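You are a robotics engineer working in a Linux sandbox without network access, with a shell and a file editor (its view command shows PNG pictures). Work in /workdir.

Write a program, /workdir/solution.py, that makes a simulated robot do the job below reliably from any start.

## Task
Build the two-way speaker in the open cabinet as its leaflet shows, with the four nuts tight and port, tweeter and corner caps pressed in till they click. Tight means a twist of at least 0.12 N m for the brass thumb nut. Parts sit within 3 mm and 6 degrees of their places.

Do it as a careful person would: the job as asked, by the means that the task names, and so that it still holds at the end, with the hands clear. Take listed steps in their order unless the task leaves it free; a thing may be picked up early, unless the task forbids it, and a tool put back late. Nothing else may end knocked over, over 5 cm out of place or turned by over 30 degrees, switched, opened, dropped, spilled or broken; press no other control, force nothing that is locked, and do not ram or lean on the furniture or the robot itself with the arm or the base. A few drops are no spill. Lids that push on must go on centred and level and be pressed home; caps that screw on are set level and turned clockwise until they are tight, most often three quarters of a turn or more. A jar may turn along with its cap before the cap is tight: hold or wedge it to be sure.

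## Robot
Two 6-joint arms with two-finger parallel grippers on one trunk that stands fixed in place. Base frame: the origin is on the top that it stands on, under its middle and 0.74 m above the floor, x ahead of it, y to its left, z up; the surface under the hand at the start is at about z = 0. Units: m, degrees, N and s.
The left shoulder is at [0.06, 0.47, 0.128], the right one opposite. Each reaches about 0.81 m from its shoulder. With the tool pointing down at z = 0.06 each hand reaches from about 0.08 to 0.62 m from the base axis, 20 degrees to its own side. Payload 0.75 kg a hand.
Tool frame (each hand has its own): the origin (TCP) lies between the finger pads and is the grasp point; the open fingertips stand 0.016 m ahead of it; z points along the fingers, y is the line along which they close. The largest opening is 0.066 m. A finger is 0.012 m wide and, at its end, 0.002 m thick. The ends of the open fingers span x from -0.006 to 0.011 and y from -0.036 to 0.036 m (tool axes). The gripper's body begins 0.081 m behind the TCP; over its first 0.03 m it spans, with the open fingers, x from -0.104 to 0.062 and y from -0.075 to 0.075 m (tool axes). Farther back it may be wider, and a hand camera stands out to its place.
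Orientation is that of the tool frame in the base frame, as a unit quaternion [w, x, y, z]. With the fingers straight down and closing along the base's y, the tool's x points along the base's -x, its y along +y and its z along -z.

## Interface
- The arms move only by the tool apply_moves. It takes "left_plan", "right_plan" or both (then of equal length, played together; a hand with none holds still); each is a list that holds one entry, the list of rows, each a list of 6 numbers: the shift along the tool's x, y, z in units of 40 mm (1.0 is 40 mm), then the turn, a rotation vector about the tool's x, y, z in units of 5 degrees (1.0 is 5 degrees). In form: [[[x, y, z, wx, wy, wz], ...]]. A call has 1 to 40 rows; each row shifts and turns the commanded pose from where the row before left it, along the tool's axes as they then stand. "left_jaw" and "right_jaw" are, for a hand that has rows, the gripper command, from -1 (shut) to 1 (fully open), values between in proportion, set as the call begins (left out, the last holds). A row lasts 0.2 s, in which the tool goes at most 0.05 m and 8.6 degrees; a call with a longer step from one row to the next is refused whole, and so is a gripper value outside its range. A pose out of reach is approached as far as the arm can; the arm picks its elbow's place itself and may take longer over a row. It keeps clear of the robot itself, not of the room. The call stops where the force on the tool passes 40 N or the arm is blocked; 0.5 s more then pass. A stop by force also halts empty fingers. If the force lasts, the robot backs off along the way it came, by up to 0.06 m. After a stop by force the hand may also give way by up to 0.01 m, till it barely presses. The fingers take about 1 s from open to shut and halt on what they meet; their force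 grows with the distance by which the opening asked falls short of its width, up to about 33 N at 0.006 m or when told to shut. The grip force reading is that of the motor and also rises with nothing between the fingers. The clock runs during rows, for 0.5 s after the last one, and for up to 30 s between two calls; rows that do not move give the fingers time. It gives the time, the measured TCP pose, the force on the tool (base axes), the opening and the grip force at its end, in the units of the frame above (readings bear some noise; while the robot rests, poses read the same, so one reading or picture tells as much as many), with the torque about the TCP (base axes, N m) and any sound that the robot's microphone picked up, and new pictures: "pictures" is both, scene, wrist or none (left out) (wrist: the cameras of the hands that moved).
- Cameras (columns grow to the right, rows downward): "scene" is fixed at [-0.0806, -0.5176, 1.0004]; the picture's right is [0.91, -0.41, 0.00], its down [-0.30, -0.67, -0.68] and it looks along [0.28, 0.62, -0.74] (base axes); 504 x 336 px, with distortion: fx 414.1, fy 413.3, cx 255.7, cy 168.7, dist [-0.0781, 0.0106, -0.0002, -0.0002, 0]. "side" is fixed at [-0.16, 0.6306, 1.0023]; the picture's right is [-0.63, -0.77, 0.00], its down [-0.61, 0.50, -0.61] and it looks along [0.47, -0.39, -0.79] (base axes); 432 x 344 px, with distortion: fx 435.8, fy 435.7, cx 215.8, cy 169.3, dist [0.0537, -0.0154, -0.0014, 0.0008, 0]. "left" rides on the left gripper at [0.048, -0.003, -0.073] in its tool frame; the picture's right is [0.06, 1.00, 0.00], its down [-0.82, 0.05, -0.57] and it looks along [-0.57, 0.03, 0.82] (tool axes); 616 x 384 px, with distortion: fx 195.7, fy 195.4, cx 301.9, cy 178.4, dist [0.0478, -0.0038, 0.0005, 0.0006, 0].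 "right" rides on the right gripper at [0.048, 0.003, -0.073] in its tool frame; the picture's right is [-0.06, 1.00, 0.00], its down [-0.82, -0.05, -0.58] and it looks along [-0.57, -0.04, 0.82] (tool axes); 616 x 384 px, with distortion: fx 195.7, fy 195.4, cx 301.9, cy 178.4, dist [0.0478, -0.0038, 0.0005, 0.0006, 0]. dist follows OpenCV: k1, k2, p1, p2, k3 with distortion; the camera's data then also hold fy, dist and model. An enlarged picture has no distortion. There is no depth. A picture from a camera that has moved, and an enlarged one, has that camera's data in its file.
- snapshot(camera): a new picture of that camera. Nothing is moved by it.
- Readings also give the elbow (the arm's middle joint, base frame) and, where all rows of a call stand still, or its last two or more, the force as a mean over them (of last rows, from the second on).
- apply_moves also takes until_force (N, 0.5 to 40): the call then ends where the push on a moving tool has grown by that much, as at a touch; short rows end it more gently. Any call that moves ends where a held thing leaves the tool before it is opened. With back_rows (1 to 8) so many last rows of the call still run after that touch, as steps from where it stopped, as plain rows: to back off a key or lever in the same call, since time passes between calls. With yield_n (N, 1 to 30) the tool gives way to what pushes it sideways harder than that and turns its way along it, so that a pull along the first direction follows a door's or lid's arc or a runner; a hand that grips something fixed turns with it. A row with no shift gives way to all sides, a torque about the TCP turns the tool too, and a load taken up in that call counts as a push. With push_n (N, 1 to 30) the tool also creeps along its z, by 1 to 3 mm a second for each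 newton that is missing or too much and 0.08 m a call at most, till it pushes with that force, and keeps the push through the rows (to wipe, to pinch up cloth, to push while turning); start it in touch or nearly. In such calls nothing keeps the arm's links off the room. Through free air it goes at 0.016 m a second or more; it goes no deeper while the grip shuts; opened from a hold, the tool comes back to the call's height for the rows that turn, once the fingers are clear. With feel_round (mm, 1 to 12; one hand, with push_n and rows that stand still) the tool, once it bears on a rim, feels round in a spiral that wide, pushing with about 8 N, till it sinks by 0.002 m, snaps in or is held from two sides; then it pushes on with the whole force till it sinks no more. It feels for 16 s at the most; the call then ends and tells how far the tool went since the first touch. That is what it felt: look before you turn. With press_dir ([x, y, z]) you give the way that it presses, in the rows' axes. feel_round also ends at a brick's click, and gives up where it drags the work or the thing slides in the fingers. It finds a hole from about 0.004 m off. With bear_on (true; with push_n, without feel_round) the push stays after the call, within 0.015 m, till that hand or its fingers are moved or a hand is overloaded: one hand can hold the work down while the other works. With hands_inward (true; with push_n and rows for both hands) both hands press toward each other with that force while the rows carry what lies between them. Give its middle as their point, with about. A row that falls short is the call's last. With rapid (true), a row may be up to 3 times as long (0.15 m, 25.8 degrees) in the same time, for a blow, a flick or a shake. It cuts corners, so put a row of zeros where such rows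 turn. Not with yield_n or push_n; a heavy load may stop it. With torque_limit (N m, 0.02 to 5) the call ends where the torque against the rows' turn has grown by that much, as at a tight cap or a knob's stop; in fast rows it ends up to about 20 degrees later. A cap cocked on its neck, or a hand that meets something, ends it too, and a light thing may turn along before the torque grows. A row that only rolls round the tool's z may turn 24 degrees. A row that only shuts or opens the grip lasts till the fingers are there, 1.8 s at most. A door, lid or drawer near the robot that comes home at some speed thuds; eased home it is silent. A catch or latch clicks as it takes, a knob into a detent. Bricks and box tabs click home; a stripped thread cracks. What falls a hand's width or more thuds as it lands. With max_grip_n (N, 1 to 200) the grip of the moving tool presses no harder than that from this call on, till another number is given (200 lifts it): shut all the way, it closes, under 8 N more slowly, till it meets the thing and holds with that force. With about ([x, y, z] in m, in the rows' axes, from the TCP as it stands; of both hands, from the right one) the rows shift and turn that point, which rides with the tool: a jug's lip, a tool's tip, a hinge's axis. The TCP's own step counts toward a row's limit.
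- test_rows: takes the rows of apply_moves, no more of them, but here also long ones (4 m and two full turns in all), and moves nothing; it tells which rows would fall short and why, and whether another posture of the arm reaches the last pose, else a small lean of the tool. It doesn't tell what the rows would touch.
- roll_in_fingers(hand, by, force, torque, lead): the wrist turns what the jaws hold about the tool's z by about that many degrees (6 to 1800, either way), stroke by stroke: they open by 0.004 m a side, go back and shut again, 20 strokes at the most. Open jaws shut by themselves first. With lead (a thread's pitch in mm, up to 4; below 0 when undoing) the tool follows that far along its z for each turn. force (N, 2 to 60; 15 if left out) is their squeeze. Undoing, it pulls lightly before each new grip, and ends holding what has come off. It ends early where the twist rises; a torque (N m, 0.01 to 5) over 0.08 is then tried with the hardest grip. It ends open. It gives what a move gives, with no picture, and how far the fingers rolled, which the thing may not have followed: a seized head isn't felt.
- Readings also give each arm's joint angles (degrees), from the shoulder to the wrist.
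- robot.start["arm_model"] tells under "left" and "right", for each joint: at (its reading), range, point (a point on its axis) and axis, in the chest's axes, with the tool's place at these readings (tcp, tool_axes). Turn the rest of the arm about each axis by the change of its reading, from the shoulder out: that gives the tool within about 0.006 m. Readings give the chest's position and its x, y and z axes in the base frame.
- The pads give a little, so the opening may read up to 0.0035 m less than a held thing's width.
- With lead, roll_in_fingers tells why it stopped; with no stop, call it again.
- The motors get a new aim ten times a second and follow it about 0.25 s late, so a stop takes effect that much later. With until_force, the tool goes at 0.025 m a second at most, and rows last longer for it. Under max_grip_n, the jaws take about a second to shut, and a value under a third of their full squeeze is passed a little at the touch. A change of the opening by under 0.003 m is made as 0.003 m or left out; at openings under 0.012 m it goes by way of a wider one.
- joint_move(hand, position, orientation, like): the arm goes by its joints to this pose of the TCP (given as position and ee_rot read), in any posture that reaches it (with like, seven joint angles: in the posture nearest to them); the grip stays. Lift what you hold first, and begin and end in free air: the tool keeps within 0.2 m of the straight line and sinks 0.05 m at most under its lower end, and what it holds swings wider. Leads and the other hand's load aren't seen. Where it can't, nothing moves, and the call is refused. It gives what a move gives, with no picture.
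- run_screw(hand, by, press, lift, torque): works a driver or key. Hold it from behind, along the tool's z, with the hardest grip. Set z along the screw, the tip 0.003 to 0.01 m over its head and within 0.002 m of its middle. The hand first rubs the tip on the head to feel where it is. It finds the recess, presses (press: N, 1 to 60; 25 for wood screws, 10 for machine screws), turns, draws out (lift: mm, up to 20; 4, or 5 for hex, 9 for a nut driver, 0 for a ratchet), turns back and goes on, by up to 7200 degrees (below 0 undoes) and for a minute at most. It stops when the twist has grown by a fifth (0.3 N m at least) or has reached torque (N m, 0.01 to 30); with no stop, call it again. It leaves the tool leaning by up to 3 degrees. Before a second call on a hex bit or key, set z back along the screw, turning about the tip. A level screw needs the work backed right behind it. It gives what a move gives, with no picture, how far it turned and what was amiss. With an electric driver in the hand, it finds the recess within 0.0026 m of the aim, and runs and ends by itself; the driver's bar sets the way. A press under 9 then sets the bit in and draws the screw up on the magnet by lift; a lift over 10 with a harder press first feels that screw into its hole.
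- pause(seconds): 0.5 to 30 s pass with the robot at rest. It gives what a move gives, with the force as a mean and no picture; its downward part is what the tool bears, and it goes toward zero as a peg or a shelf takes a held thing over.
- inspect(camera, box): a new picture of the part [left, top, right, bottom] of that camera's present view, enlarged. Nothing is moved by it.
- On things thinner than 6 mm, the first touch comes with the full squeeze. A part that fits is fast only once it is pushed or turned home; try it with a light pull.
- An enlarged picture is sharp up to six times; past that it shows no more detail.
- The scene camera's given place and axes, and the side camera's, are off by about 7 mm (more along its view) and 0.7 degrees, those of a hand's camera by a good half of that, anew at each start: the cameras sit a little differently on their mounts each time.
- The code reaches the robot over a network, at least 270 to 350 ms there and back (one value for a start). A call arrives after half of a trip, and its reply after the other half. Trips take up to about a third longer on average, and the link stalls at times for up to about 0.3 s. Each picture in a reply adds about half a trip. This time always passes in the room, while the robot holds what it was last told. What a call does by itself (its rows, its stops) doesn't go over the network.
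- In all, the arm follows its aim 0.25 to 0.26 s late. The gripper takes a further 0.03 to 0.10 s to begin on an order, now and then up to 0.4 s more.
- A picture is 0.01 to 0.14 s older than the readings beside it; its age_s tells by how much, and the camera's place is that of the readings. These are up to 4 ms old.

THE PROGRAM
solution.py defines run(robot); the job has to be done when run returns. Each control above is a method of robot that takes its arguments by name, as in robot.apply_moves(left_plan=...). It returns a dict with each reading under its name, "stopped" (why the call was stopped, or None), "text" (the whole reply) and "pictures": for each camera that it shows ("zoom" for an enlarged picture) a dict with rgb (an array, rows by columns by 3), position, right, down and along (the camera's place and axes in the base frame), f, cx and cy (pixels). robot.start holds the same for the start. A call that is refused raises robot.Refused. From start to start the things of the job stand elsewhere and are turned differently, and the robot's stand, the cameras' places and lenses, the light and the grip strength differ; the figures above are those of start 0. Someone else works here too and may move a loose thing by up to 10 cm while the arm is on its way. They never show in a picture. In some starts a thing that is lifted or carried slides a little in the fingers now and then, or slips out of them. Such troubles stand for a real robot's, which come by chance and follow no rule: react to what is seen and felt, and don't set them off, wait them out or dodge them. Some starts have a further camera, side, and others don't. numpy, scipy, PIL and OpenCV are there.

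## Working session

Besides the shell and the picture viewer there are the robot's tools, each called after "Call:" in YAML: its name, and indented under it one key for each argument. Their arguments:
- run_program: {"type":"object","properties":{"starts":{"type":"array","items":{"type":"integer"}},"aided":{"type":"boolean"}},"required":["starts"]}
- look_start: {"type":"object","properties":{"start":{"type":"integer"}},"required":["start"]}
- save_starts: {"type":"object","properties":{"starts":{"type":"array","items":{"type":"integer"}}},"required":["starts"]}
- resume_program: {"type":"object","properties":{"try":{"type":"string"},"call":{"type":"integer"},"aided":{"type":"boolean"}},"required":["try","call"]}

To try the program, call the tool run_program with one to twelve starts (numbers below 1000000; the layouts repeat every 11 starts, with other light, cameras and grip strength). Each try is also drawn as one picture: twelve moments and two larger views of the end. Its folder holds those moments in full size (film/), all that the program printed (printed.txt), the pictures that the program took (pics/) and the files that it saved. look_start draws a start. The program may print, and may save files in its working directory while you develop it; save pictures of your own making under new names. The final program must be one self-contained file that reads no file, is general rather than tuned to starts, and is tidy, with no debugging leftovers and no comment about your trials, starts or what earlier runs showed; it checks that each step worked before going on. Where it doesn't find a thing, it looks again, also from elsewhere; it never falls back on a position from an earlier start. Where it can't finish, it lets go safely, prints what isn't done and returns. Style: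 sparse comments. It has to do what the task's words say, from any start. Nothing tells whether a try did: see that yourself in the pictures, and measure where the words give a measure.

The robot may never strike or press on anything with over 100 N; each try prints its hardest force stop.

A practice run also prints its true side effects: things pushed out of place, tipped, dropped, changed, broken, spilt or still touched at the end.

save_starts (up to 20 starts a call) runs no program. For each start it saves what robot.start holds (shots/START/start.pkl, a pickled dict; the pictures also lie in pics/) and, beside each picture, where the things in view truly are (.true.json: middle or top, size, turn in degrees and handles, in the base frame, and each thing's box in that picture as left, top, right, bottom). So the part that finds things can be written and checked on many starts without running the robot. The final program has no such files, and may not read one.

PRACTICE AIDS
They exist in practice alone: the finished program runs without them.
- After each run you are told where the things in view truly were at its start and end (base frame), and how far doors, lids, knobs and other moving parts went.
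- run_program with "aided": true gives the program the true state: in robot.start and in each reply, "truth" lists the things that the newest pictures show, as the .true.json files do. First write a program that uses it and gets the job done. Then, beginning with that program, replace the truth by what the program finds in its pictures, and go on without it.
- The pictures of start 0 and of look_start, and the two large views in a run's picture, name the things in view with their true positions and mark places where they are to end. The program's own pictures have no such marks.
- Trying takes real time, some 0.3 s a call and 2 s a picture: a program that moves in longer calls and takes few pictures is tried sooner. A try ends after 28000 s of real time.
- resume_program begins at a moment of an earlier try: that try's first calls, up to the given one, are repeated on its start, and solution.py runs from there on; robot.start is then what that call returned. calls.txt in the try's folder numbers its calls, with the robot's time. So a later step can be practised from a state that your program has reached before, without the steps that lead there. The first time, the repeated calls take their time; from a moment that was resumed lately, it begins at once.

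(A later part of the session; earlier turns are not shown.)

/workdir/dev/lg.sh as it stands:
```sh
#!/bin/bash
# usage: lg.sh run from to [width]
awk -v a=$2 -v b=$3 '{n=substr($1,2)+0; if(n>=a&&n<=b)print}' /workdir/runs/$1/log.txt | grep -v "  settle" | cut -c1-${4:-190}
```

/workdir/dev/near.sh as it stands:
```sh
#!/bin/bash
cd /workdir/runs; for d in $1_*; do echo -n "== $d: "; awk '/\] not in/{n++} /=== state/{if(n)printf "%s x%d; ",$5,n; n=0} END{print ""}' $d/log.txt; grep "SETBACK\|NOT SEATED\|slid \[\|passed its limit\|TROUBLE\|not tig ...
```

Call:
run_program:
  starts: [106,107,108,109,110,111,112,113,114,115,116]

```text
start 106: the program ran to its end; ended at 2053 s after 1141 calls; force stops 0; side effects: none; picture: runs/050_start106/film.png
truly, at the start (base frame, m): open speaker cabinet middle [0.335, 0.198, 0.049], turned -89.0 degrees; crossover board middle [0.108, 0.225, 0.013], turned -178.0 degrees; wooden brace middle [0.448, 0.514, 0.015], turned -135.0 degrees; damping block middle [0.65, -0.076, 0.015], turned 93.0 degrees; damping block middle [0.441, -0.107, 0.015], turned -90.0 degrees; speaker baffle middle [0.335, 0.366, 0.026], turned -94.0 degrees; square woofer middle [0.248, 0.034, 0.028], turned 82.0 degrees; orange washer middle [0.093, 0.004, 0.003], turned -88.0 degrees; orange washer middle [0.423, -0.053, 0.003], turned -139.0 degrees; orange washer middle [0.486, 0.099, 0.003], turned 165.0 degrees; orange washer middle [0.151, 0.115, 0.003], turned 144.0 degrees; port tube middle [0.357, -0.113, 0.024], turned -92.0 degrees; dome tweeter middle [0.439, 0.018, 0.014], turned -104.0 degrees; brass thumb nut middle [0.559, -0.125, 0.006], turned 18.0 degrees; grey corner cap middle [0.119, 0.305,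 0.007], turned -10.0 degrees; brass thumb nut middle [0.5, -0.023, 0.006], turned 180.0 degrees
truly, at the end (base frame, m): open speaker cabinet middle [0.333, 0.2, 0.049], turned -90.0 degrees; crossover board middle [0.286, 0.2, 0.026], turned 90.0 degrees; wooden brace middle [0.345, 0.2, 0.063], turned 90.0 degrees; damping block middle [0.393, 0.175, 0.024], turned -90.0 degrees; damping block middle [0.392, 0.227, 0.024], turned -90.0 degrees; speaker baffle middle [0.333, 0.2, 0.094], turned -90.0 degrees; square woofer middle [0.293, 0.201, 0.075], turned 90.0 degrees; orange washer middle [0.255, 0.162, 0.094], turned -96.0 degrees; orange washer middle [0.332, 0.162, 0.094], turned -64.0 degrees; orange washer middle [0.331, 0.238, 0.094], turned -50.0 degrees; orange washer middle [0.256, 0.238, 0.094], turned -155.0 degrees; port tube middle [0.396, 0.169, 0.073], turned -47.0 degrees; dome tweeter middle [0.395, 0.229, 0.089], turned 137.0 degrees; brass thumb nut middle [0.332, 0.162, 0.103], turned 69.0 degrees; grey corner cap middle [0.233, 0.26, 0.096], turned 24.0 degrees; brass thumb nut middle [0.331, 0.238, 0.103], turned -26.0 degrees
The speaker is built.

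start 107: the program ran to its end; ended at 1934 s after 1058 calls; force stops 0; side effects: none; picture: runs/050_start107/film.png
truly, at the start (base frame, m): open speaker cabinet middle [0.318, 0.188, 0.049], turned 92.0 degrees; crossover board middle [0.357, -0.172, 0.013], turned 3.0 degrees; wooden brace middle [0.089, 0.258, 0.015], turned 80.0 degrees; damping block middle [0.481, 0.072, 0.015], turned -87.0 degrees; damping block middle [0.494, -0.007, 0.015], turned -108.0 degrees; speaker baffle middle [0.361, 0.401, 0.025], turned -6.0 degrees; square woofer middle [0.357, 0.022, 0.028], turned -91.0 degrees; orange washer middle [0.122, -0.031, 0.003], turned -177.0 degrees; orange washer middle [0.201, 0.017, 0.003], turned -56.0 degrees; orange washer middle [0.135, 0.065, 0.003], turned -159.0 degrees; orange washer middle [0.206, -0.054, 0.003], turned -157.0 degrees; port tube middle [0.336, -0.085, 0.024], turned -63.0 degrees; dome tweeter middle [0.523, -0.119, 0.014], turned -79.0 degrees; brass thumb nut middle [0.087, 0.026, 0.006], turned 155.0 degrees; grey corner cap middle [0.244, 0.472, 0.007], turned -110.0 degrees; brass thumb nut middle [0.506, 0.127, 0.006], turned -142.0 degrees
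truly, at the end (base frame, m): open speaker cabinet middle [0.32, 0.19, 0.049], turned 92.0 degrees; crossover board middle [0.368, 0.192, 0.026], turned 92.0 degrees; wooden brace middle [0.307, 0.19, 0.063], turned 92.0 degrees; damping block middle [0.261, 0.161, 0.024], turned -88.0 degrees; damping block middle [0.259, 0.213, 0.024], turned -88.0 degrees; speaker baffle middle [0.319, 0.19, 0.094], turned 91.0 degrees; square woofer middle [0.36, 0.192, 0.075], turned 1.0 degrees; orange washer middle [0.322, 0.152, 0.094], turned 124.0 degrees; orange washer middle [0.398, 0.154, 0.094], turned -117.0 degrees; port tube middle [0.256, 0.221, 0.073], turned 13.0 degrees; dome tweeter middle [0.258, 0.161, 0.089], turned -32.0 degrees; brass thumb nut middle [0.398, 0.154, 0.103], turned 49.0 degrees; grey corner cap middle [0.421, 0.133, 0.096], turned -153.0 degrees; brass thumb nut middle [0.396, 0.23, 0.103], turned -64.0 degrees; grey corner cap middle [0.218, 0.247, 0.096], turned 145.0 degrees; brass thumb nut middle [0.322, 0.152, 0.103], turned -11.0 degrees
The speaker is built.

start 108: the program ran to its end; ended at 2252 s after 1283 calls; force stops 0; side effects: none; picture: runs/050_start108/film.png
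truly, at the start (base frame, m): open speaker cabinet middle [0.363, 0.187, 0.049], turned -91.0 degrees; crossover board middle [0.169, 0.126, 0.013], turned -155.0 degrees; wooden brace middle [0.407, 0.505, 0.015], turned -1.0 degrees; damping block middle [0.47, 0.069, 0.015], turned -93.0 degrees; damping block middle [0.473, -0.184, 0.015], turned 99.0 degrees; speaker baffle middle [0.392, 0.36, 0.024], turned -86.0 degrees; square woofer middle [0.327, 0.034, 0.028], turned -94.0 degrees; orange washer middle [0.252, -0.067, 0.003], turned -16.0 degrees; orange washer middle [0.391, -0.068, 0.003], turned 52.0 degrees; orange washer middle [0.035, -0.07, 0.003], turned -39.0 degrees; orange washer middle [0.246, -0.01, 0.003], turned -128.0 degrees; port tube middle [0.126, -0.033, 0.024], turned -129.0 degrees; dome tweeter middle [0.67, -0.062, 0.014], turned 49.0 degrees; brass thumb nut middle [0.419, 0.009, 0.006], turned 117.0 degrees; grey corner cap middle [0.136, 0.266, 0.007], turned -161.0 degrees; brass thumb nut middle [0.141, 0.04, 0.006], turned 55.0 degrees
truly, at the end (base frame, m): open speaker cabinet middle [0.36, 0.192, 0.049], turned -91.0 degrees; crossover board middle [0.312, 0.193, 0.026], turned -91.0 degrees; wooden brace middle [0.372, 0.192, 0.063], turned -91.0 degrees; damping block middle [0.42, 0.217, 0.024], turned -91.0 degrees; damping block middle [0.419, 0.165, 0.024], turned 89.0 degrees; speaker baffle middle [0.361, 0.193, 0.094], turned -91.0 degrees; square woofer middle [0.322, 0.192, 0.075], turned -91.0 degrees; orange washer middle [0.36, 0.231, 0.094], turned 104.0 degrees; orange washer middle [0.357, 0.155, 0.094], turned 142.0 degrees; orange washer middle [0.281, 0.156, 0.094], turned -175.0 degrees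; orange washer middle [0.284, 0.232, 0.094], turned -127.0 degrees; port tube middle [0.422, 0.159, 0.073], turned -146.0 degrees; dome tweeter middle [0.423, 0.219, 0.089], turned 107.0 degrees; brass thumb nut middle [0.359, 0.231, 0.103], turned -166.0 degrees; grey corner cap middle [0.259, 0.134, 0.096], turned 137.0 degrees; brass thumb nut middle [0.284, 0.232, 0.103], turned 67.0 degrees
The speaker is built.

start 109: the program ran to its end; ended at 2289 s after 1245 calls; force stops 3, the hardest at 45 N; side effects: none; picture: runs/050_start109/film.png
truly, at the start (base frame, m): open speaker cabinet middle [0.378, 0.242, 0.049], turned -93.0 degrees; crossover board middle [0.101, 0.162, 0.013], turned -27.0 degrees; wooden brace middle [0.494, 0.545, 0.015], turned 156.0 degrees; damping block middle [0.479, 0.124, 0.015], turned -98.0 degrees; damping block middle [0.49, 0.05, 0.015], turned -90.0 degrees; speaker baffle middle [0.369, 0.422, 0.026], turned -91.0 degrees; square woofer middle [0.374, 0.097, 0.028], turned -83.0 degrees; orange washer middle [0.287, 0.037, 0.003], turned 67.0 degrees; orange washer middle [0.372, -0.127, 0.003], turned 143.0 degrees; orange washer middle [0.265, -0.105, 0.003], turned 96.0 degrees; orange washer middle [0.396, 0.015, 0.003], turned -135.0 degrees; port tube middle [0.479, -0.017, 0.024], turned 53.0 degrees; dome tweeter middle [0.155, -0.14, 0.014], turned -126.0 degrees; brass thumb nut middle [0.179, 0.357, 0.006], turned 52.0 degrees; grey corner cap middle [0.208, 0.273, 0.007], turned 106.0 degrees; brass thumb nut middle [0.272, 0.138, 0.006], turned 95.0 degrees
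truly, at the end (base frame, m): open speaker cabinet middle [0.373, 0.248, 0.049], turned -93.0 degrees; crossover board middle [0.325, 0.25, 0.026], turned -93.0 degrees; wooden brace middle [0.385, 0.247, 0.063], turned 88.0 degrees; damping block middle [0.433, 0.272, 0.024], turned 87.0 degrees; damping block middle [0.432, 0.22, 0.024], turned -93.0 degrees; speaker baffle middle [0.372, 0.249, 0.094], turned -93.0 degrees; square woofer middle [0.331, 0.251, 0.075], turned -3.0 degrees; port tube middle [0.433, 0.214, 0.073], turned 80.0 degrees; dome tweeter middle [0.436, 0.274, 0.089], turned -129.0 degrees; brass thumb nut middle [0.296, 0.291, 0.103], turned 65.0 degrees; grey corner cap middle [0.27, 0.193, 0.096], turned -2.0 degrees; brass thumb nut middle [0.293, 0.215, 0.103], turned 8.0 degrees; grey corner cap middle [0.276, 0.313, 0.096], turned 83.0 degrees; brass thumb nut middle [0.369, 0.211, 0.103], turned -65.0 degrees; grey corner cap middle [0.475, 0.303, 0.096], turned 78.0 degrees; brass thumb nut middle [0.372, 0.287, 0.103], turned -108.0 degrees
The speaker is built.

start 110: the program ran to its end; ended at 1741 s after 1004 calls; force stops 0; side effects: none; picture: runs/050_start110/film.png
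truly, at the start (base frame, m): open speaker cabinet middle [0.378, 0.306, 0.049], turned -92.0 degrees; crossover board middle [0.084, 0.141, 0.013], turned 17.0 degrees; wooden brace middle [0.478, 0.625, 0.015], turned -180.0 degrees; damping block middle [0.257, 0.179, 0.015], turned 60.0 degrees; damping block middle [0.483, 0.115, 0.015], turned -120.0 degrees; speaker baffle middle [0.395, 0.513, 0.022], turned -92.0 degrees; square woofer middle [0.373, 0.147, 0.028], turned -95.0 degrees; orange washer middle [0.178, 0.181, 0.003], turned -175.0 degrees; orange washer middle [0.283, -0.08, 0.003], turned -157.0 degrees; orange washer middle [0.177, 0.016, 0.003], turned -62.0 degrees; orange washer middle [0.168, 0.132, 0.003], turned 95.0 degrees; port tube middle [0.363, 0.009, 0.024], turned 180.0 degrees; dome tweeter middle [0.344, -0.078, 0.014], turned 179.0 degrees; brass thumb nut middle [0.312, -0.002, 0.006], turned 174.0 degrees; grey corner cap middle [0.203, 0.334, 0.007], turned -37.0 degrees; brass thumb nut middle [0.226, 0.079, 0.006], turned -62.0 degrees
truly, at the end (base frame, m): open speaker cabinet middle [0.376, 0.307, 0.049], turned -93.0 degrees; crossover board middle [0.328, 0.31, 0.026], turned 87.0 degrees; wooden brace middle [0.388, 0.306, 0.063], turned 87.0 degrees; damping block middle [0.436, 0.331, 0.024], turned -93.0 degrees; damping block middle [0.434, 0.279, 0.024], turned -93.0 degrees; speaker baffle middle [0.375, 0.307, 0.094], turned -93.0 degrees; square woofer middle [0.336, 0.309, 0.075], turned -94.0 degrees; orange washer middle [0.3, 0.349, 0.094], turned -164.0 degrees; orange washer middle [0.371, 0.269, 0.094], turned 110.0 degrees; orange washer middle [0.376, 0.345, 0.094], turned 56.0 degrees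; orange washer middle [0.296, 0.273, 0.094], turned 29.0 degrees; port tube middle [0.435, 0.272, 0.073], turned 147.0 degrees; dome tweeter middle [0.439, 0.331, 0.089], turned -139.0 degrees; brass thumb nut middle [0.375, 0.345, 0.103], turned -102.0 degrees; grey corner cap middle [0.478, 0.362, 0.096], turned 155.0 degrees; brass thumb nut middle [0.295, 0.273, 0.103], turned -150.0 degrees
The speaker is built.

start 111: the program ran to its end; ended at 2149 s after 1223 calls; force stops 0; side effects: none; picture: runs/050_start111/film.png
truly, at the start (base frame, m): open speaker cabinet middle [0.24, 0.206, 0.049], turned 93.0 degrees; crossover board middle [0.255, 0.019, 0.013], turned -94.0 degrees; wooden brace middle [0.488, 0.292, 0.015], turned 71.0 degrees; damping block middle [0.491, 0.172, 0.015], turned -7.0 degrees; damping block middle [0.274, -0.098, 0.015], turned -74.0 degrees; speaker baffle middle [0.245, 0.438, 0.026], turned 176.0 degrees; square woofer middle [0.357, 0.036, 0.028], turned -90.0 degrees; orange washer middle [0.523, -0.165, 0.003], turned 76.0 degrees; orange washer middle [0.192, 0.029, 0.003], turned -102.0 degrees; orange washer middle [0.461, -0.099, 0.003], turned -127.0 degrees; orange washer middle [0.195, -0.09, 0.003], turned 52.0 degrees; port tube middle [0.617, -0.078, 0.024], turned 8.0 degrees; dome tweeter middle [0.38, -0.129, 0.014], turned -141.0 degrees; brass thumb nut middle [0.518, -0.117, 0.006], turned 24.0 degrees; grey corner cap middle [0.384, 0.249, 0.007], turned -146.0 degrees; brass thumb nut middle [0.406, 0.12, 0.006], turned 42.0 degrees
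truly, at the end (base frame, m): open speaker cabinet middle [0.241, 0.205, 0.049], turned 94.0 degrees; crossover board middle [0.289, 0.208, 0.026], turned -86.0 degrees; wooden brace middle [0.229, 0.204, 0.063], turned 94.0 degrees; damping block middle [0.182, 0.174, 0.024], turned 94.0 degrees; damping block middle [0.18, 0.226, 0.024], turned 94.0 degrees; speaker baffle middle [0.241, 0.204, 0.094], turned 94.0 degrees; square woofer middle [0.28, 0.206, 0.075], turned -86.0 degrees; orange washer middle [0.321, 0.172, 0.094], turned -69.0 degrees; orange washer middle [0.246, 0.167, 0.094], turned -145.0 degrees; orange washer middle [0.316, 0.248, 0.094], turned 169.0 degrees; port tube middle [0.177, 0.232, 0.073], turned 1.0 degrees; dome tweeter middle [0.181, 0.172, 0.089], turned -152.0 degrees; brass thumb nut middle [0.24, 0.242, 0.103], turned 80.0 degrees; grey corner cap middle [0.336, 0.272, 0.096], turned -83.0 degrees; brass thumb nut middle [0.316, 0.248, 0.103], turned 135.0 degrees; grey corner cap middle [0.345, 0.153, 0.096], turned 51.0 degrees
The speaker is built.

start 112: the program ran to its end; ended at 2274 s after 1267 calls; force stops 0; side effects: none; picture: runs/050_start112/film.png
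truly, at the start (base frame, m): open speaker cabinet middle [0.35, 0.198, 0.049], turned -90.0 degrees; crossover board middle [0.124, -0.151, 0.013], turned 4.0 degrees; wooden brace middle [0.296, 0.49, 0.015], turned 171.0 degrees; damping block middle [0.611, -0.114, 0.015], turned -157.0 degrees; damping block middle [0.485, 0.053, 0.015], turned -95.0 degrees; speaker baffle middle [0.325, 0.366, 0.026], turned -96.0 degrees; square woofer middle [0.335, 0.045, 0.028], turned -54.0 degrees; orange washer middle [0.241, 0.097, 0.003], turned -31.0 degrees; orange washer middle [0.469, 0.003, 0.003], turned 84.0 degrees; orange washer middle [0.254, -0.165, 0.003], turned -127.0 degrees; orange washer middle [0.488, -0.18, 0.003], turned 66.0 degrees; port tube middle [0.363, -0.181, 0.024], turned -68.0 degrees; dome tweeter middle [0.216, -0.082, 0.014], turned -93.0 degrees; brass thumb nut middle [0.462, -0.101, 0.006], turned -41.0 degrees; grey corner cap middle [0.503, 0.388, 0.007], turned -158.0 degrees; brass thumb nut middle [0.326, -0.066, 0.006], turned -162.0 degrees
truly, at the end (base frame, m): open speaker cabinet middle [0.342, 0.2, 0.049], turned -88.0 degrees; crossover board middle [0.294, 0.199, 0.026], turned -88.0 degrees; wooden brace middle [0.355, 0.2, 0.063], turned 92.0 degrees; damping block middle [0.404, 0.177, 0.024], turned -88.0 degrees; damping block middle [0.401, 0.229, 0.024], turned -88.0 degrees; speaker baffle middle [0.343, 0.2, 0.094], turned -88.0 degrees; square woofer middle [0.303, 0.2, 0.075], turned -89.0 degrees; orange washer middle [0.266, 0.16, 0.094], turned 9.0 degrees; orange washer middle [0.339, 0.238, 0.094], turned 27.0 degrees; orange washer middle [0.342, 0.163, 0.094], turned 149.0 degrees; port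 tube middle [0.405, 0.17, 0.073], turned -35.0 degrees; dome tweeter middle [0.404, 0.23, 0.089], turned -106.0 degrees; brass thumb nut middle [0.342, 0.162, 0.103], turned 33.0 degrees; grey corner cap middle [0.444, 0.143, 0.096], turned 144.0 degrees; brass thumb nut middle [0.34, 0.238, 0.103], turned -21.0 degrees; grey corner cap middle [0.441, 0.263, 0.096], turned 171.0 degrees
The speaker is built.

start 113: the program ran to its end; ended at 2112 s after 1176 calls; force stops 1, the hardest at 40 N; side effects: none; picture: runs/050_start113/film.png
truly, at the start (base frame, m): open speaker cabinet middle [0.406, 0.183, 0.049], turned -90.0 degrees; crossover board middle [0.202, 0.359, 0.013], turned -153.0 degrees; wooden brace middle [0.563, 0.507, 0.015], turned 59.0 degrees; damping block middle [0.474, 0.033, 0.015], turned 69.0 degrees; damping block middle [0.14, 0.085, 0.015], turned 20.0 degrees; speaker baffle middle [0.405, 0.351, 0.026], turned -89.0 degrees; square woofer middle [0.35, 0.009, 0.028], turned -166.0 degrees; orange washer middle [0.103, -0.143, 0.003], turned 89.0 degrees; orange washer middle [0.163, -0.088, 0.003], turned 15.0 degrees; orange washer middle [0.354, -0.084, 0.003], turned 7.0 degrees; orange washer middle [0.471, -0.171, 0.003], turned -69.0 degrees; port tube middle [0.299, -0.1, 0.024], turned -99.0 degrees; dome tweeter middle [0.607, -0.099, 0.014], turned 11.0 degrees; brass thumb nut middle [0.442, -0.057, 0.006], turned 88.0 degrees; grey corner cap middle [0.236, 0.452, 0.007], turned -10.0 degrees; brass thumb nut middle [0.536, -0.09, 0.006], turned 170.0 degrees
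truly, at the end (base frame, m): open speaker cabinet middle [0.403, 0.185, 0.049], turned -90.0 degrees; crossover board middle [0.354, 0.186, 0.026], turned 90.0 degrees; wooden brace middle [0.415, 0.186, 0.063], turned -90.0 degrees; damping block middle [0.464, 0.16, 0.024], turned 90.0 degrees; damping block middle [0.463, 0.212, 0.024], turned 90.0 degrees; speaker baffle middle [0.402, 0.186, 0.094], turned -90.0 degrees; square woofer middle [0.362, 0.185, 0.075], turned 179.0 degrees; orange washer middle [0.325, 0.148, 0.094], turned 44.0 degrees; orange washer middle [0.325, 0.224, 0.094], turned 45.0 degrees; orange washer middle [0.4, 0.223, 0.094], turned 144.0 degrees; orange washer middle [0.401, 0.148, 0.094], turned -1.0 degrees; port tube middle [0.464, 0.154, 0.073], turned -115.0 degrees; dome tweeter middle [0.465, 0.214, 0.089], turned 57.0 degrees; brass thumb nut middle [0.401, 0.224, 0.103], turned -146.0 degrees; grey corner cap middle [0.303, 0.246, 0.096], turned -55.0 degrees; brass thumb nut middle [0.4, 0.148, 0.103], turned -160.0 degrees
The speaker is built.

start 114: the program ran to its end; ended at 2099 s after 1196 calls; force stops 0; side effects: none; picture: runs/050_start114/film.png
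truly, at the start (base frame, m): open speaker cabinet middle [0.36, 0.19, 0.049], turned -90.0 degrees; crossover board middle [0.161, 0.248, 0.013], turned -158.0 degrees; wooden brace middle [0.455, 0.469, 0.015], turned -8.0 degrees; damping block middle [0.181, 0.151, 0.015], turned 109.0 degrees; damping block middle [0.617, -0.112, 0.015], turned 161.0 degrees; speaker baffle middle [0.358, 0.349, 0.026], turned -89.0 degrees; square woofer middle [0.341, 0.039, 0.028], turned 177.0 degrees; orange washer middle [0.266, -0.169, 0.003], turned 6.0 degrees; orange washer middle [0.257, -0.104, 0.003], turned 25.0 degrees; orange washer middle [0.263, 0.054, 0.003], turned 153.0 degrees; orange washer middle [0.491, -0.075, 0.003], turned 130.0 degrees; port tube middle [0.435, -0.127, 0.024], turned 30.0 degrees; dome tweeter middle [0.186, 0.061, 0.014], turned 168.0 degrees; brass thumb nut middle [0.43, 0.054, 0.006], turned -122.0 degrees; grey corner cap middle [0.274, 0.515, 0.007], turned -4.0 degrees; brass thumb nut middle [0.149, -0.15, 0.006], turned 70.0 degrees
truly, at the end (base frame, m): open speaker cabinet middle [0.358, 0.192, 0.049], turned -91.0 degrees; crossover board middle [0.31, 0.193, 0.026], turned 89.0 degrees; wooden brace middle [0.371, 0.192, 0.063], turned -91.0 degrees; damping block middle [0.419, 0.219, 0.024], turned 89.0 degrees; damping block middle [0.418, 0.167, 0.024], turned -91.0 degrees; speaker baffle middle [0.358, 0.193, 0.094], turned -90.0 degrees; square woofer middle [0.318, 0.193, 0.075], turned 179.0 degrees; orange washer middle [0.355, 0.155, 0.094], turned -178.0 degrees; port tube middle [0.419, 0.16, 0.073], turned 30.0 degrees; dome tweeter middle [0.42, 0.22, 0.089], turned 152.0 degrees; brass thumb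 nut middle [0.28, 0.231, 0.103], turned -116.0 degrees; grey corner cap middle [0.258, 0.133, 0.096], turned -154.0 degrees; brass thumb nut middle [0.356, 0.231, 0.103], turned 161.0 degrees; grey corner cap middle [0.459, 0.251, 0.096], turned -110.0 degrees; brass thumb nut middle [0.355, 0.155, 0.103], turned -45.0 degrees; grey corner cap middle [0.259, 0.253, 0.096], turned 93.0 degrees
The speaker is built.

start 115: the program ran to its end; ended at 2163 s after 1223 calls; force stops 0; side effects: none; picture: runs/050_start115/film.png
truly, at the start (base frame, m): open speaker cabinet middle [0.367, 0.201, 0.049], turned -95.0 degrees; crossover board middle [0.183, 0.079, 0.013], turned -109.0 degrees; wooden brace middle [0.506, 0.476, 0.015], turned 79.0 degrees; damping block middle [0.451, 0.011, 0.015], turned -91.0 degrees; damping block middle [0.483, -0.071, 0.015], turned 180.0 degrees; speaker baffle middle [0.264, 0.445, 0.026], turned -168.0 degrees; square woofer middle [0.306, 0.042, 0.028], turned 90.0 degrees; orange washer middle [0.155, 0.225, 0.003], turned -145.0 degrees; orange washer middle [0.392, 0.053, 0.003], turned -114.0 degrees; orange washer middle [0.321, -0.126, 0.003], turned 48.0 degrees; orange washer middle [0.505, -0.159, 0.003], turned 16.0 degrees; port tube middle [0.56, -0.065, 0.024], turned 93.0 degrees; dome tweeter middle [0.259, -0.137, 0.014], turned -92.0 degrees; brass thumb nut middle [0.389, 0.005, 0.006], turned 81.0 degrees; grey corner cap middle [0.143, 0.328, 0.007], turned -120.0 degrees; brass thumb nut middle [0.414, -0.08, 0.006], turned 84.0 degrees
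truly, at the end (base frame, m): open speaker cabinet middle [0.363, 0.204, 0.049], turned -96.0 degrees; crossover board middle [0.314, 0.21, 0.026], turned -96.0 degrees; wooden brace middle [0.374, 0.204, 0.063], turned -96.0 degrees; damping block middle [0.424, 0.225, 0.024], turned -96.0 degrees; damping block middle [0.42, 0.173, 0.024], turned -96.0 degrees; speaker baffle middle [0.362, 0.205, 0.094], turned -96.0 degrees; square woofer middle [0.321, 0.208, 0.075], turned 84.0 degrees; orange washer middle [0.289, 0.25, 0.094], turned -134.0 degrees; orange washer middle [0.281, 0.174, 0.094], turned 167.0 degrees; orange washer middle [0.364, 0.242, 0.094], turned -168.0 degrees; orange washer middle [0.357, 0.167, 0.094], turned 85.0 degrees; port tube middle [0.421, 0.166, 0.073], turned 133.0 degrees; dome tweeter middle [0.427, 0.226, 0.089], turned -85.0 degrees; brass thumb nut middle [0.281, 0.175, 0.103], turned -33.0 degrees; grey corner cap middle [0.269, 0.274, 0.096], turned -110.0 degrees; brass thumb nut middle [0.364, 0.243, 0.103], turned -128.0 degrees
The speaker is built.

start 116: the program ran to its end; ended at 1976 s after 1142 calls; force stops 0; side effects: none; picture: runs/050_start116/film.png
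truly, at the start (base frame, m): open speaker cabinet middle [0.36, 0.19, 0.049], turned -90.0 degrees; crossover board middle [0.056, 0.12, 0.013], turned -69.0 degrees; wooden brace middle [0.474, 0.505, 0.015], turned 21.0 degrees; damping block middle [0.485, 0.044, 0.015], turned -108.0 degrees; damping block middle [0.386, -0.143, 0.015], turned -149.0 degrees; speaker baffle middle [0.268, 0.355, 0.026], turned -89.0 degrees; square woofer middle [0.381, 0.012, 0.028], turned -93.0 degrees; orange washer middle [0.18, -0.072, 0.003], turned -63.0 degrees; orange washer middle [0.16, 0.025, 0.003], turned -75.0 degrees; orange washer middle [0.212, -0.033, 0.003], turned 27.0 degrees; orange washer middle [0.497, -0.161, 0.003], turned 108.0 degrees; port tube middle [0.542, -0.078, 0.024], turned 75.0 degrees; dome tweeter middle [0.634, -0.11, 0.014], turned -90.0 degrees; brass thumb nut middle [0.165, 0.095, 0.006], turned -171.0 degrees; grey corner cap middle [0.46, 0.308, 0.007], turned 150.0 degrees; brass thumb nut middle [0.306, -0.104, 0.006], turned 69.0 degrees
truly, at the end (base frame, m): open speaker cabinet middle [0.354, 0.193, 0.049], turned -91.0 degrees; crossover board middle [0.306, 0.194, 0.026], turned -92.0 degrees; wooden brace middle [0.366, 0.194, 0.063], turned -91.0 degrees; damping block middle [0.414, 0.218, 0.024], turned -91.0 degrees; damping block middle [0.413, 0.166, 0.024], turned -91.0 degrees; speaker baffle middle [0.354, 0.193, 0.094], turned -92.0 degrees; square woofer middle [0.313, 0.196, 0.075], turned -92.0 degrees; orange washer middle [0.353, 0.232, 0.094], turned 58.0 degrees; orange washer middle [0.277, 0.234, 0.094], turned -47.0 degrees; orange washer middle [0.275, 0.158, 0.094], turned -34.0 degrees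; port tube middle [0.415, 0.159, 0.073], turned 73.0 degrees; dome tweeter middle [0.417, 0.219, 0.089], turned -77.0 degrees; brass thumb nut middle [0.275, 0.158, 0.103], turned 112.0 degrees; grey corner cap middle [0.453, 0.131, 0.096], turned 73.0 degrees; brass thumb nut middle [0.351, 0.155, 0.103], turned 116.0 degrees; brass thumb nut middle [0.353, 0.231, 0.103], turned -89.0 degrees
The speaker is built.
```

```bash
cd /workdir; rm -rf src_w11; cp -r src src_w11; bash dev/near.sh 050 | cut -c1-260
```

```text
== 050_start106: woofer x1; 
[907 1655s] SETBACK the thumb nut slipped out of the fingers
== 050_start107: washer x1; washer x1; 
== 050_start108: washer x2; nut x1; cap x1; 
[621 1098s] SETBACK the washer hangs askew in the fingers
[728 1293s] slid [0.22, 0.12, 0.03]
[732 1296s] NOT SEATED False
[752 1330s] SETBACK the thumb nut slipped out of the fingers
== 050_start109: nut x1; 
[161 388s]   ~ apply_moves {'stopped': 'stopped in row 10 (left hand): the force on the tool passed its limit at 40 N (the readings are from
[185 451s]   ~ apply_moves {'stopped': 'stopped in row 3 (left hand): the force on the tool passed its limit at 45 N (the readings are from 
[199 483s]   ~ apply_moves {'stopped': 'stopped in row 1 (left hand): the force on the tool passed its limit at 40 N (the readings are from 
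== 050_start110: 
== 050_start111: washer x1; washer x1; 
[587 1048s] SETBACK the washer hangs askew in the fingers
== 050_start112: brace x2; 
[289 543s] NOT SEATED True
[302 569s] SETBACK the brace hangs askew in the fingers
== 050_start113: cap x1; 
[1168 2099s]   ~ apply_moves {'stopped': 'stopped in row 4 (left hand): the force on the tool passed its limit at 40 N (the readings are fro
== 050_start114: nut x1; nut x1; 
[614 1072s] SETBACK the thumb nut hangs askew in the fingers
== 050_start115: woofer x1; 
== 050_start116: washer x1; 
```

```bash
cd /workdir && bash dev/lg.sh 050_start109 150 225 200; echo; bash dev/lg.sh 041_start104 170 200 200
```

```text
[150 357s] examine damping block [(0, 22, 0.76), (2, -32, 0.42), (1, -34, 0.41)] [455.85 132.92]
[152 366s] sight damping block 0.79 46 [-0.36  0.6   0.23]
[161 388s]   ~ apply_moves {'stopped': 'stopped in row 10 (left hand): the force on the tool passed its limit at 40 N (the readings are from after the stop); the commanded pose is now the measured one
[161 388s] take damping block left spin 0.0 pitch -24.0 skew 24.0 cant -12.0 room -1.24 miss inf high 9.53
[165 402s] sight damping block 0.88 51 [ 3.63  1.61 -0.34]
[169 410s] take damping block left spin 180.0 pitch 12.0 skew 0.0 cant 24.0 room 1.06 miss 0.92 high 1.18
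[170 411s] shut 44.3 27.9
[174 421s] examine damping block [(0, 14, 0.7), (2, -33, 0.42), (1, -35, 0.4)] [460.81 133.95]
[176 430s] sight damping block 0.95 55 [-0.36  0.61 -0.04]
[185 451s]   ~ apply_moves {'stopped': 'stopped in row 3 (left hand): the force on the tool passed its limit at 45 N (the readings are from after the stop); the commanded pose is now the measured one'
[185 451s] take damping block left spin 0.0 pitch -24.0 skew 24.0 cant -12.0 room 2.76 miss inf high 9.48
[189 464s] sight damping block 1.0 58 [ 5.91  2.64 -0.06]
[191 470s] sight damping block 0.97 56 [-0.4   0.48  0.06]
[198 482s] take damping block left spin 180.0 pitch 12.0 skew 0.0 cant 24.0 room 3.86 miss 0.31 high 0.73
[199 483s]   ~ apply_moves {'stopped': 'stopped in row 1 (left hand): the force on the tool passed its limit at 40 N (the readings are from after the stop); the commanded pose is now the measured one'
[199 483s] shut 41.4 28.6
[203 486s] held damping block 0.96 47 [-0.63  4.47 -3.86] [11.56 -2.13 -0.75]
[205 496s] held damping block 0.96 46 [-0.08  1.07  0.22] [ 2.19  0.34 -0.2 ]
[207 500s] set down damping block [209.6   70.01   0.61]
[211 505s] examine damping block [(0, 58, 1.0), (2, -9, 0.55), (1, -46, 0.38)] [209.86  70.  ]
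[213 509s] sight damping block 1.0 58 [-0.01 -0.09  0.27]
[217 516s] take damping block left spin 0.0 pitch 0.0 skew 0.0 cant 0.0 room 53.18 miss 0.52 high 0.29
[218 518s] shut 38.9 29.2
[221 520s] held damping block 0.96 46 [0.67 0.46 0.91] [ 0.8  -0.27  0.06]
[223 526s] held damping block 1.0 48 [-0.02 -0.29  0.5 ] [-0.73 -0.22 -0.03]
[224 526s] speaker 0.98 1.0 54 [-2.66 -0.56  0.  ] [0.   0.   0.96]

[172 368s] held damping block 0.98 45 [-0.07 -0.01  0.04] [-0.1   0.28 -0.03]
[173 368s] speaker 0.81 0.9 25 [0.35 1.13 0.  ] [ 0.   -0.   -0.06]
[180 382s] lower -0.4 [ 0.48 -0.29  0.61] [1.2, -1.7, 4.3] 38.9
[181 382s] held damping block 0.96 44 [ 0.05  0.   -0.04] [ 0.01  0.14 -0.04]
[182 384s] lower -2.0 [ 0.55 -0.15  2.18] [-1.4, 1.4, 5.7] 38.9
[184 387s]   ~ apply_moves {'stopped': 'stopped in row 1 (left hand): the force on the tool passed its limit at 40 N (the readings are from after the stop); the commanded pose is now the measured one'
[186 389s] speaker 0.97 1.0 35 [ 1.05 -0.29 -0.01] [-0.   -0.   -0.41]
[187 389s] seat both 0.97 [ 0.81  1.09 -0.01] 0.98 [ 0.85  0.89 -0.15]
[187 389s] seat damping block 0.97 56 [ 0.81  1.09 -0.01] [-0.  0.  0.]
[187 389s] === state block wall 402
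[189 397s] sight brace 1.0 64 [ 0.95 -0.09  0.48]
[196 411s] take brace left spin 0.0 pitch 0.0 skew 0.0 cant 0.0 room 41.28 miss 1.0 high 0.83
[197 412s] shut 10.8 33.0
[200 415s] held brace 1.0 53 [-0.24  0.15  0.86] [-0.43  0.33  0.58]
```

```bash
cd /workdir && bash dev/lg.sh 050_start112 250 305 200; echo; bash dev/lg.sh 050_start108 690 765 200; echo; bash dev/lg.sh 050_start113 1140 1176 200
```

```text
[255 494s] lower 24.5 [0.29 0.7  2.12] [1.3, -1.9, 2.9] 10.9
[256 494s] held brace 0.84 36 [-0.03  0.37  0.17] [ 0.52 -1.37  0.12]
[257 497s] lower 17.5 [-0.41  0.9   1.66] [-3.1, 3.0, 0.0] 10.9
[258 497s] held brace 0.78 36 [0.05 0.08 0.14] [ 0.19 -0.85  0.1 ]
[259 499s] lower 12.5 [-0.06  1.26  0.52] [5.9, -5.2, -1.6] 10.9
[260 501s] lower 0.5 [0.92 1.24 3.61] [0.4, 1.2, 9.4] 10.9
[261 503s] lower -2.0 [0.86 1.32 5.32] [-0.1, 0.7, 9.8] 10.9
[261 503s] not in
[265 509s] held brace 0.82 41 [-0.36 -0.33  0.29] [-0.06 -0.3   0.22]
[266 509s] speaker 1.0 1.0 67 [-0.54 -0.38  0.01] [-0.    0.    0.19]
[270 513s] held brace 0.88 44 [-0.76 -0.01 -1.81] [ 0.66  1.79 -0.3 ]
[274 522s] lower 24.5 [0.3  1.21 1.25] [2.6, -0.7, 4.2] 10.9
[275 522s] held brace 0.8 40 [ 0.7   0.18 -0.09] [ 0.19  0.37 -0.2 ]
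[276 526s] lower 17.5 [0.65 0.9  2.73] [4.1, -3.2, 4.9] 10.9
[277 526s] held brace 0.74 37 [ 0.49  0.11 -0.09] [0.17 0.09 0.13]
[278 528s] lower 12.5 [0.77 0.68 2.08] [2.7, -2.0, 4.6] 10.9
[279 530s] lower 0.5 [0.78 0.82 3.76] [2.1, -1.7, 5.3] 10.9
[280 532s] lower -2.0 [0.57 0.66 4.23] [-0.8, -0.6, 9.7] 10.9
[285 538s] speaker 0.96 0.99 77 [-0.79 -0.7   0.02] [-0.    0.    0.22]
[286 538s] seat both 0.65 [ 0.14 -0.66  0.  ] 0.83 [-0.19 -0.31 -0.11]
[286 538s] seat brace 0.65 35 [ 0.14 -0.65  0.  ] [ 0.    0.   -0.04]
[288 543s] speaker 0.98 0.99 83 [-0.23 -0.11 -0.  ] [-0.   -0.   -0.03]
[289 543s] seat both 0.61 [ 0.14 -0.38  0.  ] 0.78 [-1.35 -0.36  1.73]
[289 543s] seat brace 0.78 77 [-1.27 -0.36  1.99] [-0.04  0.95 -0.01]
[289 543s] NOT SEATED True
[299 564s] held brace 0.75 38 [-0.29  0.97  0.34] [-0.46  3.7  -0.12]
[301 567s] held brace 0.82 42 [-0.02  0.09  0.09] [0.19 0.08 0.19]
[302 569s] SETBACK the brace hangs askew in the fingers

[691 1219s] sight thumb nut 1.0 64 [-0.22 -1.26  1.32]
[691 1219s] stroke [-0.3  -0.43 -2.49] nut moved [1.06 0.71 1.32] in tool [-0.33 -0.36  6.69]
[696 1229s] sight thumb nut 0.97 62 [0.14 0.03 0.83]
[696 1229s] stroke [-0.28 -0.66 -2.59] nut moved [-0.13  0.1   0.83] in tool [-0.57 -0.4   7.08]
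[701 1240s] sight thumb nut 0.95 61 [0.21 0.44 0.32]
[701 1240s] stroke [ 0.16 -0.11 -2.78] nut moved [-0.47 -0.12  0.31] in tool [-0.09  0.14  7.4 ]
[709 1255s] sight thumb nut 1.0 64 [ 0.44  0.21 -0.12]
[709 1255s] stroke [-0.35  0.54  0.01] nut moved [-0.5   0.19 -0.12] in tool [ 0.6  -0.24 10.63]
[714 1267s] sight thumb nut 0.91 58 [ 0.05 -0.12 -0.74]
[714 1267s] stroke [ 0.03  0.47 -0.42] nut moved [ 0.03  0.19 -0.74] in tool [ 0.45  0.11 10.82]
[719 1279s] sight thumb nut 0.97 62 [ 1.24 -0.28 -1.4 ]
[719 1279s] stroke [ 0.77  0.2  -0.92] nut moved [-0.67  1.13 -1.4 ] in tool [ 0.08  0.79 10.98]
[721 1284s]   ~ apply_moves {'stopped': 'stopped in row 14 (left hand): the torque grew by the amount asked; the commanded pose is now the measured one'}
[724 1288s] sight thumb nut 0.98 63 [-0.49  0.65 -1.91]
[724 1288s] stroke [ 0.5  -0.32 -1.01] nut moved [-0.13 -0.75 -1.91] in tool [-0.39  0.42 11.41]
[728 1293s] slid [0.22, 0.12, 0.03]
[731 1296s] speaker 0.49 0.61 66 [0.18 1.2  0.  ] [-0. -0.  1.]
[732 1296s] seat both 0.87 [-1.49  0.92  0.  ] 0.92 [-1.44  0.82  0.03]
[732 1296s] seat thumb nut 0.87 55 [-1.49  0.92  0.  ] [-0. -0.  0.]
[732 1296s] NOT SEATED False
[733 1296s] sight thumb nut 0.94 59 [ 1.37 -0.74 -1.79]
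[733 1296s] stroke [-0.23  0.12 27.42] nut moved [-0.4   1.65 -1.79] in tool [ 0.31 -0.5  39.71]
[739 1306s] tight [0.22, 0.12, 0.03, 0.13, 0.26]
[742 1310s] speaker 0.52 0.74 67 [2.16 1.26 0.01] [-0.    0.   -0.44]
[743 1310s] seat both 0.89 [-1.57  0.65 -0.  ] 0.91 [-1.48  0.67 -0.18]
[743 1310s] seat thumb nut 0.89 56 [-1.57  0.65 -0.  ] [-0. -0. -0.]
[743 1310s] === state nut wall 1581
[745 1318s] sight thumb nut 0.9 57 [-0.45 -1.12  0.15]
[749 1326s] take thumb nut left spin 270.0 pitch 0.0 skew 0.0 cant 0.0 room 37.56 miss 0.58 high -0.88
[750 1327s] shut 19.7 32.9
[752 1330s]   ~ apply_moves {'stopped': 'stopped in row 4 (left hand): the held thing left the tool; the commanded pose is now the measured one'}
[752 1330s] SETBACK the thumb nut slipped out of the fingers
[756 1342s] identify thumb nut [(3.0, array([ 96., -96.]))]
[758 1344s] watch 5 0.69 0.92 303 [-0.62 -1.56 -0.01] [-0.01 -0.   -0.83]
[761 1352s] speaker 0.75 1.0 180 [ 0.22  1.09 -0.  ] [-0.    0.    0.25]
[764 1361s] examine thumb nut [(0, 82, 0.99), (1, -68, 0.25), (2, -91, 0.35)] [ 96.35 -95.76]

[1143 2062s] lower 1.4 [ 0.03  0.12 -0.62] [2.7, -1.0, 4.6] 16.8
[1144 2062s] held corner cap 1.0 21 [-0.03  0.01 -0.01] [-0.03  0.01 -0.  ]
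[1145 2064s] lower -0.7 [-0.03  0.18  1.81] [5.6, -4.4, 0.5] 16.8
[1160 2086s] press [61.63 99.93 92.01] [7.1, -6.7, 3.2] 0.0
[1161 2088s] press [61.04 99.27 91.81] [-0.9, 0.3, 1.2] 0.0
[1162 2089s] press [59.7  98.09 91.19] [7.2, -6.9, 11.3] 0.0
[1163 2091s] press [58.59 96.33 90.72] [-3.7, 1.6, 6.9] 0.0
[1164 2093s] press [58.71 96.46 90.72] [12.1, -10.0, 18.8] 0.0
[1165 2094s] press [58.74 96.42 90.59] [14.7, -12.6, 22.9] 0.0
[1166 2096s] press [58.6 96.3 90.4] [9.9, -10.6, 23.9] 0.0
[1167 2098s] press [58.14 96.02 90.24] [8.5, -9.6, 25.5] 0.0
[1168 2099s]   ~ apply_moves {'stopped': 'stopped in row 4 (left hand): the force on the tool passed its limit at 40 N (the readings are from after the stop); the commanded pose is now the measured on
[1172 2104s] speaker 0.73 0.81 47 [-1.64 -1.71  0.  ] [ 0.   -0.    0.04]
[1173 2104s] seat both 1.0 [ 0.86 -0.05  0.  ] 1.0 [ 0.68 -0.05  0.43]
[1173 2104s] seat corner cap 1.0 38 [ 0.86 -0.05  0.  ] [ 0.  0. -0.]
[1173 2104s] === state cap wall 3018
```

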